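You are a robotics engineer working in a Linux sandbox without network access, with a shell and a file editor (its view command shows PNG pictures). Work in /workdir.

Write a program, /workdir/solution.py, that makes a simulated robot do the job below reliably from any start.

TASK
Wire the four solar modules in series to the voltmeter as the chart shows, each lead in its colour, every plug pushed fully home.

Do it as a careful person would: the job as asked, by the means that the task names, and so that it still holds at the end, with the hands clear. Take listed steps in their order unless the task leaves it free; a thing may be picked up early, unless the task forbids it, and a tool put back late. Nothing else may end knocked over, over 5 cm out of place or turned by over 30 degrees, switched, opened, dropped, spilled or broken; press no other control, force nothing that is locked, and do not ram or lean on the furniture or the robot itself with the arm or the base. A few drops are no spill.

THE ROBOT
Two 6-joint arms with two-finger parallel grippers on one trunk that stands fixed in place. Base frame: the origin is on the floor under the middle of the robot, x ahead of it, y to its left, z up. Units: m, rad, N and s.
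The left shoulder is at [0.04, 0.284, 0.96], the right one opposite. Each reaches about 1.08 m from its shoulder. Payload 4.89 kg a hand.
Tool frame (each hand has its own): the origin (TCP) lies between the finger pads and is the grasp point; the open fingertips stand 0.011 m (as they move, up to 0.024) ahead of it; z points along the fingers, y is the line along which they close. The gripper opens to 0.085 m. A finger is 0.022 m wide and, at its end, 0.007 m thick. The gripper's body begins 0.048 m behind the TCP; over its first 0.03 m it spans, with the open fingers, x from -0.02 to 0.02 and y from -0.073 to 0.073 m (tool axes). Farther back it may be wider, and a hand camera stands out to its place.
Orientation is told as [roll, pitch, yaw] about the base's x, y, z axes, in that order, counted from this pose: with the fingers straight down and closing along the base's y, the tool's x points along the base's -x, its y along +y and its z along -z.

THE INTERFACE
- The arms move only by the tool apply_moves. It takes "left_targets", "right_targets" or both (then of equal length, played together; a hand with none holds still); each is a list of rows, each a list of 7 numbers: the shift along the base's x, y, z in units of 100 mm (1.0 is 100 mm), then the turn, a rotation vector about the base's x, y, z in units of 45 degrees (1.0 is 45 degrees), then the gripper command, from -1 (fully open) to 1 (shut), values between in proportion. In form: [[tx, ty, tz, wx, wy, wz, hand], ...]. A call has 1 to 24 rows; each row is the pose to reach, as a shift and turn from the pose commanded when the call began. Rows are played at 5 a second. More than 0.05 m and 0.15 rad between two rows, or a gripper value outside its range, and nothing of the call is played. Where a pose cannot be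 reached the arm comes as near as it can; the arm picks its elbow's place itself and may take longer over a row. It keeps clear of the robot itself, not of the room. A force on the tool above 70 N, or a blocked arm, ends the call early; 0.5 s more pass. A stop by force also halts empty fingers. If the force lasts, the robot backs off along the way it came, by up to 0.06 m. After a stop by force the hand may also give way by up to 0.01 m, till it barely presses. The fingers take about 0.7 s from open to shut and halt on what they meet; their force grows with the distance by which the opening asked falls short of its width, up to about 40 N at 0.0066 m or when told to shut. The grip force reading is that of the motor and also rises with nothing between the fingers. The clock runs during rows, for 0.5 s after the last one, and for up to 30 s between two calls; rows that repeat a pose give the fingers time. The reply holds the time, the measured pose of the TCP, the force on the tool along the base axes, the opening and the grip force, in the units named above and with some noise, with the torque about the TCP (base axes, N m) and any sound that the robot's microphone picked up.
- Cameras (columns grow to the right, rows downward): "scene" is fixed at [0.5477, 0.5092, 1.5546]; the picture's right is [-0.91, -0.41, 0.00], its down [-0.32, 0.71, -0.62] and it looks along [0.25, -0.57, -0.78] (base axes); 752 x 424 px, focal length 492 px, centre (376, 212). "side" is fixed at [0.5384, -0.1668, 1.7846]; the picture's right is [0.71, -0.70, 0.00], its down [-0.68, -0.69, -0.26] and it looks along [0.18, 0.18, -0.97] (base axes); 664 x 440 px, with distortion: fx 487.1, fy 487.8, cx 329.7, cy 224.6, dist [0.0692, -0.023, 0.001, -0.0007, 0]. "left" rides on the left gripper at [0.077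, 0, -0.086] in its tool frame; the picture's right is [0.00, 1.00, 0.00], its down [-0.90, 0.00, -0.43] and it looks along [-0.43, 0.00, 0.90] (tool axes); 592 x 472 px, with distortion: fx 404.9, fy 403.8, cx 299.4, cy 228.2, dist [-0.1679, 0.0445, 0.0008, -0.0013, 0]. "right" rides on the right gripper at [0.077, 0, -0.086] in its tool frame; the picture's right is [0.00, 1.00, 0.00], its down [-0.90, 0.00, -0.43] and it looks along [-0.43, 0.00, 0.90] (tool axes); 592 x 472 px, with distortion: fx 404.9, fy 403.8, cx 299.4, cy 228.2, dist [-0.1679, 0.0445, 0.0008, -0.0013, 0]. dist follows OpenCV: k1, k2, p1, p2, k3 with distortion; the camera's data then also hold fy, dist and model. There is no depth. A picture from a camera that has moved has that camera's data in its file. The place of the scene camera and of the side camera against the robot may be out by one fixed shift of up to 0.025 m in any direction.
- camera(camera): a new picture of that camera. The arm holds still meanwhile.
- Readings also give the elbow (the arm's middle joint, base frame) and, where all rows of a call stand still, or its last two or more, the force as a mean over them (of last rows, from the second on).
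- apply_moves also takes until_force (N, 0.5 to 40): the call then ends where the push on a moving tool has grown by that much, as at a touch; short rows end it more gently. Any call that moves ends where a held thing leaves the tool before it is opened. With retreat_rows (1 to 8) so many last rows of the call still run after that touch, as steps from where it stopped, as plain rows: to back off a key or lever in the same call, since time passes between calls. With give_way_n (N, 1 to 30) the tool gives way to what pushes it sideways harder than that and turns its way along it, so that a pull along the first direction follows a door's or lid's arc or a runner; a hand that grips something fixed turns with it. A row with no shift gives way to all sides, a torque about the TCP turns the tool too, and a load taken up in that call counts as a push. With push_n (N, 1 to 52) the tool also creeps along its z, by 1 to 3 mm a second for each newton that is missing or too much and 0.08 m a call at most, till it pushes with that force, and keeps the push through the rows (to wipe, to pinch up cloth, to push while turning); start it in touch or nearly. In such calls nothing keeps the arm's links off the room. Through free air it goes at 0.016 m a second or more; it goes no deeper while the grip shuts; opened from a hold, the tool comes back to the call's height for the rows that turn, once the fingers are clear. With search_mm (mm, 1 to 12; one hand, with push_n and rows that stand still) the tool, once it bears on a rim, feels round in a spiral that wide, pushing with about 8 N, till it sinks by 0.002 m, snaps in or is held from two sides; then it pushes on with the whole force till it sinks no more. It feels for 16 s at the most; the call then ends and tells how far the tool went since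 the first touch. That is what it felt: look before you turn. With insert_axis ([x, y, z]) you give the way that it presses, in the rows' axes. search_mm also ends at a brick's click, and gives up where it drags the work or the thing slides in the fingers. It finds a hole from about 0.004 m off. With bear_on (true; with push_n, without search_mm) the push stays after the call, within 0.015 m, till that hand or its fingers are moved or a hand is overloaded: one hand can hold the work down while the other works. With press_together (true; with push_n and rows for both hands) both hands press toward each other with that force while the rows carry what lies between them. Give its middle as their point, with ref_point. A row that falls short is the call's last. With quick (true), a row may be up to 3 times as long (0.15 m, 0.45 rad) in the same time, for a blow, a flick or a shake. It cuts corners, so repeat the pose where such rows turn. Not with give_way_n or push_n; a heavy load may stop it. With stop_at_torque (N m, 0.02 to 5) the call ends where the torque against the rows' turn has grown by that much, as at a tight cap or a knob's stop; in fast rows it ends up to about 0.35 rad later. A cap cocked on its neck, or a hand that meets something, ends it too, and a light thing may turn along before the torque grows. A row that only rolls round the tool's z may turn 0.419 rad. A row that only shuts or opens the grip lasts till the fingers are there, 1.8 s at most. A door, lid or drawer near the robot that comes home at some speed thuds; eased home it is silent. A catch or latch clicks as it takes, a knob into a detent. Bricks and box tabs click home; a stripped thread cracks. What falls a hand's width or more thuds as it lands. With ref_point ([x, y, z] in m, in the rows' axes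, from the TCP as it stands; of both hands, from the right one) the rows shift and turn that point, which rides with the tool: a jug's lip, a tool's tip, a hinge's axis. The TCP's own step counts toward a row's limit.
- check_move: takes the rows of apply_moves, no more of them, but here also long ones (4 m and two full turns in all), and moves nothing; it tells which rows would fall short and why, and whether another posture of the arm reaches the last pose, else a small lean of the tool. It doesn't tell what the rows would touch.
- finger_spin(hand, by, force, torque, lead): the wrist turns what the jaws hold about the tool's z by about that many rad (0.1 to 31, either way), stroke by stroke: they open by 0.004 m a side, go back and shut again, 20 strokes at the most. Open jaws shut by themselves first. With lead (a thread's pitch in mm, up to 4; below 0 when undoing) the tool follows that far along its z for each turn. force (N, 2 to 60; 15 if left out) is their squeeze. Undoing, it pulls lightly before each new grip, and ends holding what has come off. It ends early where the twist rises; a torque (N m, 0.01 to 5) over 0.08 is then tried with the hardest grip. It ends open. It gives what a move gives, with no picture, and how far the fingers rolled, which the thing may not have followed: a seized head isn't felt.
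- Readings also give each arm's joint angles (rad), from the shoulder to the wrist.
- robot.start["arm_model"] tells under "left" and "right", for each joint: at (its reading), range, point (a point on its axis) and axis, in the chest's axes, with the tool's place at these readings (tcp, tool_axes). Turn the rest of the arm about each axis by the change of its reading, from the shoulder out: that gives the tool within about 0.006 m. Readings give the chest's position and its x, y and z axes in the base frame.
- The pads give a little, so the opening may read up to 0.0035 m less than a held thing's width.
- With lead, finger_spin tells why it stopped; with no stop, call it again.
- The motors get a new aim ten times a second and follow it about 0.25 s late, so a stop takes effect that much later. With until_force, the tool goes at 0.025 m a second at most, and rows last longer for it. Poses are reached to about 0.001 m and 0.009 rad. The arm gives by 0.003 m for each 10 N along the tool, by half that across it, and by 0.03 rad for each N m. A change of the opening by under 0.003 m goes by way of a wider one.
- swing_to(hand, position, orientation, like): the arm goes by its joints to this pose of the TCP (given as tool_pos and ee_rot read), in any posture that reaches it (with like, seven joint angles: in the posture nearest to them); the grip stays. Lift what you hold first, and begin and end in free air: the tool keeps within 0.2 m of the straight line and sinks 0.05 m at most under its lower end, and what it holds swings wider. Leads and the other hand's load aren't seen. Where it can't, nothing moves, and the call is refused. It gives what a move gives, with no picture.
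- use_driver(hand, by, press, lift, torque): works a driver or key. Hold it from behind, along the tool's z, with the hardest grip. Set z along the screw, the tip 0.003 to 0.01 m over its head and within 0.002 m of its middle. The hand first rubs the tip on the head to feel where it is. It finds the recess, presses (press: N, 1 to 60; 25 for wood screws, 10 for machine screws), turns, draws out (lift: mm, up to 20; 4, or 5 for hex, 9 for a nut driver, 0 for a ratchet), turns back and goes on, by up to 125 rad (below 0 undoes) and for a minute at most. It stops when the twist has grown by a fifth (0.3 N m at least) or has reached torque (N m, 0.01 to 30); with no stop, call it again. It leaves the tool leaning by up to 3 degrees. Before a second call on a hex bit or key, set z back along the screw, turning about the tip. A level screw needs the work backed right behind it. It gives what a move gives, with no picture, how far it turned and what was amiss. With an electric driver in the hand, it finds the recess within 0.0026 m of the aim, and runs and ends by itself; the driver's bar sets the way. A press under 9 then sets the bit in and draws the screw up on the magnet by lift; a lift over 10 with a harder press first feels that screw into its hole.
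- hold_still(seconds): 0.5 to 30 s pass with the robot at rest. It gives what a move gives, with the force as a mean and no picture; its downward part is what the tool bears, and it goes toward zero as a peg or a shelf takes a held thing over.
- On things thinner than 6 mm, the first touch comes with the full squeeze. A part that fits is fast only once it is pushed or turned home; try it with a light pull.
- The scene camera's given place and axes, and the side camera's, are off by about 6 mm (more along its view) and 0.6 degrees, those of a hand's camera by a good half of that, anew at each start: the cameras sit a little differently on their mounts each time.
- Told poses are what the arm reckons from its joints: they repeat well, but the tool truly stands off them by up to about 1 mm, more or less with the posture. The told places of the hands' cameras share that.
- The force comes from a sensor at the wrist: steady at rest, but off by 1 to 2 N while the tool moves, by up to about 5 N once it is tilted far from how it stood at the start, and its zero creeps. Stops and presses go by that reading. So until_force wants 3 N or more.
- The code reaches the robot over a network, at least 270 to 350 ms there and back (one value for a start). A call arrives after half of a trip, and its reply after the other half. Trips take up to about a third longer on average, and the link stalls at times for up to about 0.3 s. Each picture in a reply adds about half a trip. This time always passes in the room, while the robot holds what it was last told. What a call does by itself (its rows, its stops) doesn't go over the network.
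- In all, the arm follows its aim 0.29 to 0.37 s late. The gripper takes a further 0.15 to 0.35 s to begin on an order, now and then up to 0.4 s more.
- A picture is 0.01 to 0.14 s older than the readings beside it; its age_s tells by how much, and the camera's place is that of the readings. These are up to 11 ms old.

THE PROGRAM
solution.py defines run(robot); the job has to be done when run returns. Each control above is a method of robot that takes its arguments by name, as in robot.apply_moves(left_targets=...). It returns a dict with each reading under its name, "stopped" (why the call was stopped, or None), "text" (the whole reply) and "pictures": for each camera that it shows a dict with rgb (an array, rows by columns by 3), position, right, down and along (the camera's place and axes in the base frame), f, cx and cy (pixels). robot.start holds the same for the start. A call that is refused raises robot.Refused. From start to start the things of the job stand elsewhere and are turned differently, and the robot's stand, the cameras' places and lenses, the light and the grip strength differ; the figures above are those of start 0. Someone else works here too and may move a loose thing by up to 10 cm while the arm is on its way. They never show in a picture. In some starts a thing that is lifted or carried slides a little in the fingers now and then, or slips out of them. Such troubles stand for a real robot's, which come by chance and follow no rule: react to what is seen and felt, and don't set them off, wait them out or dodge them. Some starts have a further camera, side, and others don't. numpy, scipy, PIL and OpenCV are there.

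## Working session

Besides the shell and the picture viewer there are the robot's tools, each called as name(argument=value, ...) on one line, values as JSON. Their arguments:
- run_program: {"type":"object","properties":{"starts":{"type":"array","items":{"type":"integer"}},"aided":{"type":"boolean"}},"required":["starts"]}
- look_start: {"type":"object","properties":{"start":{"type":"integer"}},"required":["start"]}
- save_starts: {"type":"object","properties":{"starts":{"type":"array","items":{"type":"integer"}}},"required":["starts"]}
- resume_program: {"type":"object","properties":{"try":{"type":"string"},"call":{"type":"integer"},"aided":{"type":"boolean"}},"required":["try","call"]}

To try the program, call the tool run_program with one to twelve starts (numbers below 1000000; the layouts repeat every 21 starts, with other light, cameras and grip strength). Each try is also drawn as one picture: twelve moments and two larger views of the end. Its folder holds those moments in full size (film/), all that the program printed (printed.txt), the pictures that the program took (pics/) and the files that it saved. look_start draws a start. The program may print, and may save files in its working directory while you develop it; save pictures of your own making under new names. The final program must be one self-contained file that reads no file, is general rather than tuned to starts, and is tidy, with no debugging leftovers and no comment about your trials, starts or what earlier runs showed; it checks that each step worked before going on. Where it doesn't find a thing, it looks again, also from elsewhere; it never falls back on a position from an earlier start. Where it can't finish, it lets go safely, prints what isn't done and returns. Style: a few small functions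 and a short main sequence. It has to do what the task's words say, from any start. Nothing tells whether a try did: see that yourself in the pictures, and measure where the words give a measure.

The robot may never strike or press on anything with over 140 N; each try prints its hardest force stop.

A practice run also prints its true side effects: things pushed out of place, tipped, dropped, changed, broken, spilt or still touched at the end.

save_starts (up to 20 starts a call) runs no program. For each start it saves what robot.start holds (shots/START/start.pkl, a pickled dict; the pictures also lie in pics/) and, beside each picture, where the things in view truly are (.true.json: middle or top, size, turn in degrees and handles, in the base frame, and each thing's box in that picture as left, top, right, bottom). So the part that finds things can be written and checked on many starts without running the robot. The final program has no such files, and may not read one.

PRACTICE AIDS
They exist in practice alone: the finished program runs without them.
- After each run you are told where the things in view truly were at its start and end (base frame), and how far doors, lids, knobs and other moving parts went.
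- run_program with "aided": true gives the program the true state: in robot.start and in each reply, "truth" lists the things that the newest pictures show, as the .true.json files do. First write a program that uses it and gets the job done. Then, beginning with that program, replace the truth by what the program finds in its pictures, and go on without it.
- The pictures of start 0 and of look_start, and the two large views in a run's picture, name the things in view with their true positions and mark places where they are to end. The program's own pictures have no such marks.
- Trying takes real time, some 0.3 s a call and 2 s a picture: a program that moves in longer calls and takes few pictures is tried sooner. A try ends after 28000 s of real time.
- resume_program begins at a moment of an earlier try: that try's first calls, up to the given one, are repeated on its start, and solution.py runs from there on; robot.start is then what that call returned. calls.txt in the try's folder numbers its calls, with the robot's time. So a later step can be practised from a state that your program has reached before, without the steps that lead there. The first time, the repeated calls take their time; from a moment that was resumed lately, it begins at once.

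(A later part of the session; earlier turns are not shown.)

run_program(starts=[3150,3153,3155,3157,3159,3160,3161,3162,3163,3165,3168,3170])

```text
start 3150: the program ran to its end; ended at 733 s after 239 calls; force stops 0; side effects: none; picture: runs/013_start3150/film.png
truly, at the start (base frame, m): red lead middle [0.682, 0.244, 0.743]; red plug middle [0.806, 0.274, 0.746], turned -95.0 degrees; red plug middle [0.8, 0.194, 0.746], turned -95.0 degrees; yellow lead middle [0.64, 0.044, 0.743]; yellow plug middle [0.735, 0.13, 0.746], turned -66.0 degrees; yellow plug middle [0.767, 0.056, 0.746], turned -66.0 degrees; yellow lead middle [0.716, -0.122, 0.743]; yellow plug middle [0.797, -0.023, 0.746], turned -58.0 degrees; yellow plug middle [0.84, -0.091, 0.746], turned -58.0 degrees; yellow lead middle [0.707, -0.237, 0.743]; yellow plug middle [0.819, -0.176, 0.746], turned -80.0 degrees; yellow plug middle [0.833, -0.254, 0.746], turned -80.0 degrees; black lead middle [0.744, -0.39, 0.743]; black plug middle [0.865, -0.351, 0.746], turned -91.0 degrees; black plug middle [0.864, -0.431, 0.746], turned -91.0 degrees
truly, at the end (base frame, m): red lead middle [0.794, 0.132, 0.77]; red plug middle [0.886, 0.0, 0.782], turned -90.0 degrees; red plug middle [0.886, 0.254, 0.782], turned -90.0 degrees; yellow lead middle [0.773, 0.13, 0.761]; yellow plug middle [0.886, 0.194, 0.782], turned -90.0 degrees; yellow plug middle [0.886, 0.127, 0.782], turned -90.0 degrees; yellow lead middle [0.774, -0.031, 0.76]; yellow plug middle [0.886, 0.067, 0.782], turned -90.0 degrees; yellow plug middle [0.886, -0.127, 0.782], turned -90.0 degrees; yellow lead middle [0.77, -0.198, 0.76]; yellow plug middle [0.886, -0.187, 0.782], turned -90.0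 degrees; yellow plug middle [0.886, -0.254, 0.782], turned -90.0 degrees; black lead middle [0.79, -0.192, 0.774]; black plug middle [0.886, -0.314, 0.782], turned -90.0 degrees; black plug middle [0.886, -0.06, 0.782], turned -90.0 degrees

start 3153: the program ran to its end; ended at 723 s after 235 calls; force stops 0; side effects: none; picture: runs/013_start3153/film.png
truly, at the start (base frame, m): red lead middle [0.706, 0.301, 0.743]; red plug middle [0.825, 0.346, 0.746], turned -88.0 degrees; red plug middle [0.829, 0.266, 0.746], turned -88.0 degrees; yellow lead middle [0.632, 0.071, 0.743]; yellow plug middle [0.749, 0.114, 0.746], turned -87.0 degrees; yellow plug middle [0.757, 0.035, 0.746], turned -93.0 degrees; yellow lead middle [0.701, -0.02, 0.743]; yellow plug middle [0.83, -0.017, 0.746], turned -109.0 degrees; yellow plug middle [0.805, -0.093, 0.746], turned -107.0 degrees; yellow lead middle [0.674, -0.136, 0.743]; yellow plug middle [0.802, -0.141, 0.746], turned -110.0 degrees; yellow plug middle [0.774, -0.216, 0.746], turned -110.0 degrees; black lead middle [0.743, -0.281, 0.743]; black plug middle [0.863, -0.235, 0.746], turned -87.0 degrees; black plug middle [0.866, -0.315, 0.746], turned -87.0 degrees
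truly, at the end (base frame, m): red lead middle [0.792, 0.127, 0.771]; red plug middle [0.886, 0.0, 0.782], turned -90.0 degrees; red plug middle [0.886, 0.254, 0.782], turned -90.0 degrees; yellow lead middle [0.768, 0.154, 0.76]; yellow plug middle [0.886, 0.194, 0.782], turned -90.0 degrees; yellow plug middle [0.886, 0.127, 0.782], turned -90.0 degrees; yellow lead middle [0.774, -0.031, 0.761]; yellow plug middle [0.886, 0.067, 0.782], turned -90.0 degrees; yellow plug middle [0.886, -0.127, 0.782], turned -90.0 degrees; yellow lead middle [0.77, -0.198, 0.761]; yellow plug middle [0.886, -0.187, 0.782], turned -90.0 degrees; yellow plug middle [0.886, -0.254, 0.782], turned -90.0 degrees; black lead middle [0.79, -0.192, 0.775]; black plug middle [0.886, -0.314, 0.782], turned -90.0 degrees; black plug middle [0.886, -0.06, 0.782], turned -90.0 degrees

start 3155: the program ran to its end; ended at 669 s after 217 calls; force stops 0; side effects: none; picture: runs/013_start3155/film.png
truly, at the start (base frame, m): red lead middle [0.712, 0.144, 0.743]; red plug middle [0.799, 0.238, 0.746], turned -61.0 degrees; red plug middle [0.837, 0.168, 0.746], turned -61.0 degrees; yellow lead middle [0.739, 0.028, 0.743]; yellow plug middle [0.857, 0.078, 0.746], turned -85.0 degrees; yellow plug middle [0.864, -0.002, 0.746], turned -85.0 degrees; yellow lead middle [0.739, -0.064, 0.743]; yellow plug middle [0.866, -0.049, 0.746], turned -102.0 degrees; yellow plug middle [0.85, -0.127, 0.746], turned -102.0 degrees; yellow lead middle [0.685, -0.189, 0.743]; yellow plug middle [0.812, -0.208, 0.746], turned -116.0 degrees; yellow plug middle [0.776, -0.279, 0.746], turned -116.0 degrees; black lead middle [0.664, -0.472, 0.743]; black plug middle [0.782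, -0.422, 0.746], turned -85.0 degrees; black plug middle [0.788, -0.501, 0.746], turned -85.0 degrees
truly, at the end (base frame, m): red lead middle [0.795, 0.032, 0.77]; red plug middle [0.886, -0.1, 0.782], turned -90.0 degrees; red plug middle [0.886, 0.154, 0.782], turned -90.0 degrees; yellow lead middle [0.774, 0.028, 0.762]; yellow plug middle [0.886, 0.094, 0.782], turned -90.0 degrees; yellow plug middle [0.886, 0.027, 0.782], turned -90.0 degrees; yellow lead middle [0.775, -0.13, 0.761]; yellow plug middle [0.886, -0.033, 0.782], turned -90.0 degrees; yellow plug middle [0.886, -0.227, 0.782], turned -90.0 degrees; yellow lead middle [0.77, -0.299, 0.76]; yellow plug middle [0.886, -0.287, 0.782], turned -90.0 degrees; yellow plug middle [0.886, -0.354, 0.782], turned -90.0 degrees; black lead middle [0.79, -0.291, 0.776]; black plug middle [0.886, -0.414, 0.782], turned -90.0 degrees; black plug middle [0.886, -0.16, 0.782], turned -90.0 degrees

start 3157: the program ran to its end; ended at 672 s after 217 calls; force stops 0; side effects: none; picture: runs/013_start3157/film.png
truly, at the start (base frame, m): red lead middle [0.728, 0.287, 0.744]; red plug middle [0.815, 0.381, 0.746], turned -60.0 degrees; red plug middle [0.852, 0.311, 0.746], turned -60.0 degrees; yellow lead middle [0.693, 0.203, 0.743]; yellow plug middle [0.819, 0.179, 0.746], turned -116.0 degrees; yellow plug middle [0.78, 0.111, 0.746], turned -121.0 degrees; yellow lead middle [0.697, -0.013, 0.743]; yellow plug middle [0.809, 0.048, 0.746], turned -80.0 degrees; yellow plug middle [0.823, -0.03, 0.746], turned -80.0 degrees; yellow lead middle [0.661, -0.173, 0.743]; yellow plug middle [0.756, -0.087, 0.746], turned -66.0 degrees; yellow plug middle [0.788, -0.16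, 0.746], turned -66.0 degrees; black lead middle [0.719, -0.304, 0.743]; black plug middle [0.831, -0.244, 0.746], turned -80.0 degrees; black plug middle [0.845, -0.323, 0.746], turned -80.0 degrees
truly, at the end (base frame, m): red lead middle [0.794, 0.182, 0.77]; red plug middle [0.886, 0.05, 0.782], turned -90.0 degrees; red plug middle [0.886, 0.304, 0.782], turned -90.0 degrees; yellow lead middle [0.773, 0.18, 0.761]; yellow plug middle [0.886, 0.244, 0.782], turned -90.0 degrees; yellow plug middle [0.886, 0.177, 0.782], turned -90.0 degrees; yellow lead middle [0.774, 0.019, 0.761]; yellow plug middle [0.886, 0.117, 0.782], turned -90.0 degrees; yellow plug middle [0.886, -0.077, 0.782], turned -90.0 degrees; yellow lead middle [0.77, -0.148, 0.761]; yellow plug middle [0.886, -0.137, 0.782], turned -90.0 degrees; yellow plug middle [0.886, -0.204, 0.782], turned -90.0 degrees; black lead middle [0.79, -0.142, 0.775]; black plug middle [0.886, -0.264, 0.782], turned -90.0 degrees; black plug middle [0.886, -0.01, 0.782], turned -90.0 degrees

start 3159: the program ran to its end; ended at 684 s after 218 calls; force stops 0; side effects: none; picture: runs/013_start3159/film.png
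truly, at the start (base frame, m): red lead middle [0.725, 0.236, 0.743]; red plug middle [0.799, 0.341, 0.746], turned -55.0 degrees; red plug middle [0.846, 0.276, 0.746], turned -54.0 degrees; yellow lead middle [0.688, 0.188, 0.744]; yellow plug middle [0.812, 0.156, 0.747], turned -121.0 degrees; yellow plug middle [0.773, 0.094, 0.746], turned -121.0 degrees; yellow lead middle [0.718, 0.061, 0.743]; yellow plug middle [0.844, 0.036, 0.746], turned -119.0 degrees; yellow plug middle [0.804, -0.034, 0.746], turned -120.0 degrees; yellow lead middle [0.6, -0.111, 0.742]; yellow plug middle [0.71, -0.045, 0.746], turned -77.0 degrees; yellow plug middle [0.727, -0.123, 0.746], turned -77.0 degrees; black lead middle [0.612, -0.355, 0.742]; black plug middle [0.714, -0.279, 0.746], turned -71.0 degrees; black plug middle [0.739, -0.355, 0.746], turned -71.0 degrees
truly, at the end (base frame, m): red lead middle [0.795, 0.13, 0.769]; red plug middle [0.886, 0.0, 0.782], turned -90.0 degrees; red plug middle [0.886, 0.254, 0.782], turned -90.0 degrees; yellow lead middle [0.776, 0.124, 0.762]; yellow plug middle [0.886, 0.194, 0.782], turned -90.0 degrees; yellow plug middle [0.886, 0.127, 0.782], turned -90.0 degrees; yellow lead middle [0.775, -0.03, 0.76]; yellow plug middle [0.886, 0.067, 0.782], turned -90.0 degrees; yellow plug middle [0.886, -0.127, 0.782], turned -90.0 degrees; yellow lead middle [0.78, -0.179, 0.762]; yellow plug middle [0.886, -0.187, 0.782], turned -90.0 degrees; yellow plug middle [0.886, -0.254, 0.782], turned -90.0 degrees; black lead middle [0.799, -0.188, 0.768]; black plug middle [0.886, -0.314, 0.782], turned -90.0 degrees; black plug middle [0.886, -0.06, 0.782], turned -90.0 degrees

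start 3160: the program ran to its end; ended at 714 s after 235 calls; force stops 0; side effects: none; picture: runs/013_start3160/film.png
truly, at the start (base frame, m): red lead middle [0.681, 0.18, 0.743]; red plug middle [0.756, 0.283, 0.746], turned -54.0 degrees; red plug middle [0.803, 0.218, 0.746], turned -54.0 degrees; yellow lead middle [0.693, 0.074, 0.743]; yellow plug middle [0.808, 0.129, 0.746], turned -83.0 degrees; yellow plug middle [0.818, 0.049, 0.746], turned -83.0 degrees; yellow lead middle [0.724, -0.098, 0.743]; yellow plug middle [0.812, -0.005, 0.746], turned -62.0 degrees; yellow plug middle [0.85, -0.075, 0.746], turned -62.0 degrees; yellow lead middle [0.685, -0.216, 0.743]; yellow plug middle [0.797, -0.152, 0.746], turned -79.0 degrees; yellow plug middle [0.812, -0.231, 0.746], turned -79.0 degrees; black lead middle [0.633, -0.337, 0.743]; black plug middle [0.748, -0.282, 0.746], turned -83.0 degrees; black plug middle [0.758, -0.361, 0.746], turned -83.0 degrees
truly, at the end (base frame, m): red lead middle [0.796, 0.127, 0.769]; red plug middle [0.886, 0.0, 0.782], turned -90.0 degrees; red plug middle [0.886, 0.254, 0.782], turned -90.0 degrees; yellow lead middle [0.781, 0.117, 0.763]; yellow plug middle [0.886, 0.194, 0.782], turned -90.0 degrees; yellow plug middle [0.886, 0.127, 0.782], turned -90.0 degrees; yellow lead middle [0.775, -0.031, 0.761]; yellow plug middle [0.886, 0.067, 0.782], turned -90.0 degrees; yellow plug middle [0.886, -0.127, 0.782], turned -90.0 degrees; yellow lead middle [0.774, -0.189, 0.761]; yellow plug middle [0.886, -0.187, 0.782], turned -90.0 degrees; yellow plug middle [0.886, -0.254, 0.782], turned -90.0 degrees; black lead middle [0.794, -0.192, 0.769]; black plug middle [0.886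, -0.314, 0.782], turned -90.0 degrees; black plug middle [0.886, -0.06, 0.782], turned -90.0 degrees

start 3161: the program ran to its end; ended at 775 s after 252 calls; force stops 0; side effects: none; picture: runs/013_start3161/film.png
truly, at the start (base frame, m): red lead middle [0.611, 0.16, 0.742]; red plug middle [0.736, 0.185, 0.746], turned -97.0 degrees; red plug middle [0.727, 0.106, 0.746], turned -97.0 degrees; yellow lead middle [0.737, 0.072, 0.744]; yellow plug middle [0.843, 0.134, 0.746], turned -73.0 degrees; yellow plug middle [0.866, 0.057, 0.746], turned -73.0 degrees; yellow lead middle [0.719, -0.028, 0.743]; yellow plug middle [0.846, -0.008, 0.746], turned -99.0 degrees; yellow plug middle [0.833, -0.087, 0.746], turned -99.0 degrees; yellow lead middle [0.708, -0.168, 0.743]; yellow plug middle [0.833, -0.14, 0.746], turned -95.0 degrees; yellow plug middle [0.825, -0.22, 0.746], turned -95.0 degrees; black lead middle [0.653, -0.346, 0.743]; black plug middle [0.769, -0.293, 0.746], turned -84.0 degrees; black plug middle [0.778, -0.372, 0.746], turned -84.0 degrees
truly, at the end (base frame, m): red lead middle [0.795, 0.125, 0.772]; red plug middle [0.886, 0.0, 0.782], turned -90.0 degrees; red plug middle [0.886, 0.254, 0.782], turned -90.0 degrees; yellow lead middle [0.77, 0.172, 0.761]; yellow plug middle [0.886, 0.194, 0.782], turned -90.0 degrees; yellow plug middle [0.886, 0.127, 0.782], turned -90.0 degrees; yellow lead middle [0.774, -0.031, 0.761]; yellow plug middle [0.886, 0.067, 0.782], turned -90.0 degrees; yellow plug middle [0.886, -0.127, 0.782], turned -90.0 degrees; yellow lead middle [0.775, -0.186, 0.762]; yellow plug middle [0.886, -0.187, 0.782], turned -90.0 degrees; yellow plug middle [0.886, -0.254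, 0.782], turned -90.0 degrees; black lead middle [0.796, -0.191, 0.769]; black plug middle [0.886, -0.314, 0.782], turned -90.0 degrees; black plug middle [0.886, -0.06, 0.782], turned -90.0 degrees

start 3162: the program ran to its end; ended at 672 s after 217 calls; force stops 0; side effects: none; picture: runs/013_start3162/film.png
truly, at the start (base frame, m): red lead middle [0.743, 0.325, 0.743]; red plug middle [0.87, 0.313, 0.746], turned -114.0 degrees; red plug middle [0.838, 0.24, 0.746], turned -114.0 degrees; yellow lead middle [0.726, -0.004, 0.743]; yellow plug middle [0.841, 0.054, 0.746], turned -82.0 degrees; yellow plug middle [0.852, -0.025, 0.746], turned -82.0 degrees; yellow lead middle [0.687, -0.034, 0.743]; yellow plug middle [0.808, 0.009, 0.746], turned -88.0 degrees; yellow plug middle [0.81, -0.071, 0.746], turned -88.0 degrees; yellow lead middle [0.663, -0.132, 0.743]; yellow plug middle [0.79, -0.152, 0.746], turned -117.0 degrees; yellow plug middle [0.753, -0.223, 0.746], turned -117.0 degrees; black lead middle [0.677, -0.354, 0.743]; black plug middle [0.798, -0.312, 0.746], turned -89.0 degrees; black plug middle [0.799, -0.392, 0.746], turned -89.0 degrees
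truly, at the end (base frame, m): red lead middle [0.792, 0.128, 0.771]; red plug middle [0.886, 0.0, 0.782], turned -90.0 degrees; red plug middle [0.886, 0.254, 0.782], turned -90.0 degrees; yellow lead middle [0.768, 0.155, 0.76]; yellow plug middle [0.886, 0.194, 0.782], turned -90.0 degrees; yellow plug middle [0.886, 0.127, 0.782], turned -90.0 degrees; yellow lead middle [0.774, -0.031, 0.761]; yellow plug middle [0.886, 0.067, 0.782], turned -90.0 degrees; yellow plug middle [0.886, -0.127, 0.782], turned -90.0 degrees; yellow lead middle [0.772, -0.192, 0.761]; yellow plug middle [0.886, -0.187, 0.782], turned -90.0 degrees; yellow plug middle [0.886, -0.254, 0.782], turned -90.0 degrees; black lead middle [0.792, -0.192, 0.77]; black plug middle [0.886, -0.314, 0.782], turned -90.0 degrees; black plug middle [0.886, -0.06, 0.782], turned -90.0 degrees

start 3163: the program ran to its end; ended at 712 s after 235 calls; force stops 0; side effects: none; picture: runs/013_start3163/film.png
truly, at the start (base frame, m): red lead middle [0.631, 0.274, 0.744]; red plug middle [0.761, 0.284, 0.746], turned -105.0 degrees; red plug middle [0.734, 0.201, 0.746], turned -102.0 degrees; yellow lead middle [0.694, 0.198, 0.743]; yellow plug middle [0.822, 0.195, 0.746], turned -110.0 degrees; yellow plug middle [0.795, 0.12, 0.746], turned -110.0 degrees; yellow lead middle [0.706, 0.016, 0.743]; yellow plug middle [0.83, -0.012, 0.746], turned -121.0 degrees; yellow plug middle [0.789, -0.081, 0.746], turned -121.0 degrees; yellow lead middle [0.69, -0.211, 0.743]; yellow plug middle [0.814, -0.178, 0.746], turned -93.0 degrees; yellow plug middle [0.809, -0.258, 0.746], turned -93.0 degrees; black lead middle [0.686, -0.318, 0.743]; black plug middle [0.813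, -0.326, 0.746], turned -112.0 degrees; black plug middle [0.783, -0.4, 0.746], turned -112.0 degrees
truly, at the end (base frame, m): red lead middle [0.794, 0.127, 0.773]; red plug middle [0.886, 0.0, 0.782], turned -90.0 degrees; red plug middle [0.886, 0.254, 0.782], turned -90.0 degrees; yellow lead middle [0.767, 0.16, 0.759]; yellow plug middle [0.886, 0.194, 0.782], turned -90.0 degrees; yellow plug middle [0.886, 0.127, 0.782], turned -90.0 degrees; yellow lead middle [0.774, -0.029, 0.761]; yellow plug middle [0.886, 0.067, 0.782], turned -90.0 degrees; yellow plug middle [0.886, -0.127, 0.782], turned -90.0 degrees; yellow lead middle [0.767, -0.218, 0.76]; yellow plug middle [0.886, -0.187, 0.782], turned -90.0 degrees; yellow plug middle [0.886, -0.254, 0.782], turned -90.0 degrees; black lead middle [0.794, -0.188, 0.771]; black plug middle [0.886, -0.314, 0.782], turned -90.0 degrees; black plug middle [0.886, -0.06, 0.782], turned -90.0 degrees

start 3165: the program ran to its end; ended at 723 s after 235 calls; force stops 0; side effects: none; picture: runs/013_start3165/film.png
truly, at the start (base frame, m): red lead middle [0.699, 0.323, 0.743]; red plug middle [0.824, 0.349, 0.746], turned -97.0 degrees; red plug middle [0.815, 0.269, 0.746], turned -97.0 degrees; yellow lead middle [0.713, 0.147, 0.743]; yellow plug middle [0.814, 0.226, 0.746], turned -70.0 degrees; yellow plug middle [0.841, 0.151, 0.746], turned -70.0 degrees; yellow lead middle [0.704, -0.002, 0.743]; yellow plug middle [0.798, 0.085, 0.746], turned -65.0 degrees; yellow plug middle [0.831, 0.013, 0.746], turned -65.0 degrees; yellow lead middle [0.619, -0.029, 0.743]; yellow plug middle [0.731, 0.035, 0.747], turned -80.0 degrees; yellow plug middle [0.745, -0.045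, 0.746], turned -74.0 degrees; black lead middle [0.733, -0.231, 0.743]; black plug middle [0.858, -0.205, 0.746], turned -97.0 degrees; black plug middle [0.849, -0.284, 0.746], turned -97.0 degrees
truly, at the end (base frame, m): red lead middle [0.79, 0.182, 0.775]; red plug middle [0.886, 0.05, 0.782], turned -90.0 degrees; red plug middle [0.886, 0.304, 0.782], turned -90.0 degrees; yellow lead middle [0.77, 0.189, 0.761]; yellow plug middle [0.886, 0.244, 0.782], turned -90.0 degrees; yellow plug middle [0.886, 0.177, 0.782], turned -90.0 degrees; yellow lead middle [0.774, 0.02, 0.761]; yellow plug middle [0.886, 0.117, 0.782], turned -90.0 degrees; yellow plug middle [0.886, -0.077, 0.782], turned -90.0 degrees; yellow lead middle [0.771, -0.146, 0.761]; yellow plug middle [0.886, -0.137, 0.782], turned -90.0 degrees; yellow plug middle [0.886, -0.204, 0.782], turned -90.0 degrees; black lead middle [0.791, -0.142, 0.774]; black plug middle [0.886, -0.264, 0.782], turned -90.0 degrees; black plug middle [0.886, -0.01, 0.782], turned -90.0 degrees

start 3168: the program ran to its end; ended at 722 s after 235 calls; force stops 0; side effects: none; picture: runs/013_start3168/film.png
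truly, at the start (base frame, m): red lead middle [0.636, 0.117, 0.744]; red plug middle [0.705, 0.226, 0.746], turned -53.0 degrees; red plug middle [0.753, 0.162, 0.746], turned -53.0 degrees; yellow lead middle [0.663, 0.024, 0.744]; yellow plug middle [0.768, 0.086, 0.746], turned -77.0 degrees; yellow plug middle [0.794, 0.017, 0.746], turned -78.0 degrees; yellow lead middle [0.704, -0.131, 0.743]; yellow plug middle [0.792, -0.038, 0.746], turned -62.0 degrees; yellow plug middle [0.83, -0.109, 0.746], turned -61.0 degrees; yellow lead middle [0.628, -0.219, 0.743]; yellow plug middle [0.735, -0.15, 0.747], turned -74.0 degrees; yellow plug middle [0.755, -0.227, 0.746], turned -76.0 degrees; black lead middle [0.729, -0.414, 0.743]; black plug middle [0.851, -0.378, 0.746], turned -92.0 degrees; black plug middle [0.849, -0.458, 0.746], turned -92.0 degrees
truly, at the end (base frame, m): red lead middle [0.794, 0.075, 0.772]; red plug middle [0.886, -0.05, 0.782], turned -90.0 degrees; red plug middle [0.886, 0.204, 0.782], turned -90.0 degrees; yellow lead middle [0.767, 0.104, 0.761]; yellow plug middle [0.886, 0.144, 0.782], turned -90.0 degrees; yellow plug middle [0.886, 0.077, 0.782], turned -90.0 degrees; yellow lead middle [0.774, -0.081, 0.761]; yellow plug middle [0.886, 0.016, 0.782], turned -90.0 degrees; yellow plug middle [0.886, -0.177, 0.782], turned -90.0 degrees; yellow lead middle [0.772, -0.243, 0.761]; yellow plug middle [0.886, -0.237, 0.782], turned -90.0 degrees; yellow plug middle [0.886, -0.304, 0.782], turned -90.0 degrees; black lead middle [0.792, -0.242, 0.771]; black plug middle [0.886, -0.364, 0.782], turned -90.0 degrees; black plug middle [0.886, -0.11, 0.782], turned -90.0 degrees

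start 3170: the program ran to its end; ended at 791 s after 253 calls; force stops 0; side effects: none; picture: runs/013_start3170/film.png
truly, at the start (base frame, m): red lead middle [0.632, 0.292, 0.743]; red plug middle [0.758, 0.272, 0.746], turned -117.0 degrees; red plug middle [0.721, 0.202, 0.747], turned -117.0 degrees; yellow lead middle [0.715, 0.213, 0.743]; yellow plug middle [0.84, 0.189, 0.746], turned -119.0 degrees; yellow plug middle [0.802, 0.119, 0.746], turned -119.0 degrees; yellow lead middle [0.737, -0.006, 0.743]; yellow plug middle [0.864, 0.015, 0.746], turned -99.0 degrees; yellow plug middle [0.851, -0.064, 0.746], turned -99.0 degrees; yellow lead middle [0.704, -0.165, 0.743]; yellow plug middle [0.831, -0.149, 0.746], turned -101.0 degrees; yellow plug middle [0.816, -0.228, 0.746], turned -101.0 degrees; black lead middle [0.728, -0.304, 0.743]; black plug middle [0.85, -0.268, 0.746], turned -92.0 degrees; black plug middle [0.848, -0.348, 0.746], turned -92.0 degrees
truly, at the end (base frame, m): red lead middle [0.794, 0.127, 0.772]; red plug middle [0.886, 0.0, 0.782], turned -90.0 degrees; red plug middle [0.886, 0.254, 0.782], turned -90.0 degrees; yellow lead middle [0.768, 0.16, 0.759]; yellow plug middle [0.886, 0.194, 0.782], turned -90.0 degrees; yellow plug middle [0.886, 0.127, 0.782], turned -90.0 degrees; yellow lead middle [0.774, -0.03, 0.761]; yellow plug middle [0.886, 0.067, 0.782], turned -90.0 degrees; yellow plug middle [0.886, -0.127, 0.782], turned -90.0 degrees; yellow lead middle [0.771, -0.198, 0.76]; yellow plug middle [0.886, -0.187, 0.782], turned -90.0 degrees; yellow plug middle [0.886, -0.254, 0.782], turned -90.0 degrees; black lead middle [0.79, -0.191, 0.775]; black plug middle [0.886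, -0.314, 0.782], turned -90.0 degrees; black plug middle [0.886, -0.06, 0.782], turned -90.0 degrees
```

```bash
cd /workdir && cp solution.py bak/solution_013.py && wc -c runs/013*/printed.txt | tail -1; ls runs/013_start3161; sed -n 26,50p runs/013_start3161/calls.txt | cut -c1-200
```

```text
0 total
calls.txt
film
film.png
pics
printed.txt
solution.py
26 33.1 s camera
27 33.6 s camera
28 57.6 s apply_moves
29 58.0 s camera
30 64.0 s apply_moves
31 65.7 s apply_moves
32 69.8 s apply_moves
33 76.5 s apply_moves
34 80.2 s apply_moves
35 81.8 s apply_moves
36 84.0 s apply_moves
37 87.0 s apply_moves
38 87.4 s camera
39 87.9 s camera
40 90.4 s apply_moves
41 90.8 s camera
42 91.3 s camera
43 93.8 s apply_moves
44 94.1 s camera
45 94.7 s camera
46 120.4 s apply_moves
47 120.8 s camera
48 126.7 s apply_moves
49 128.4 s apply_moves
50 132.5 s apply_moves
```

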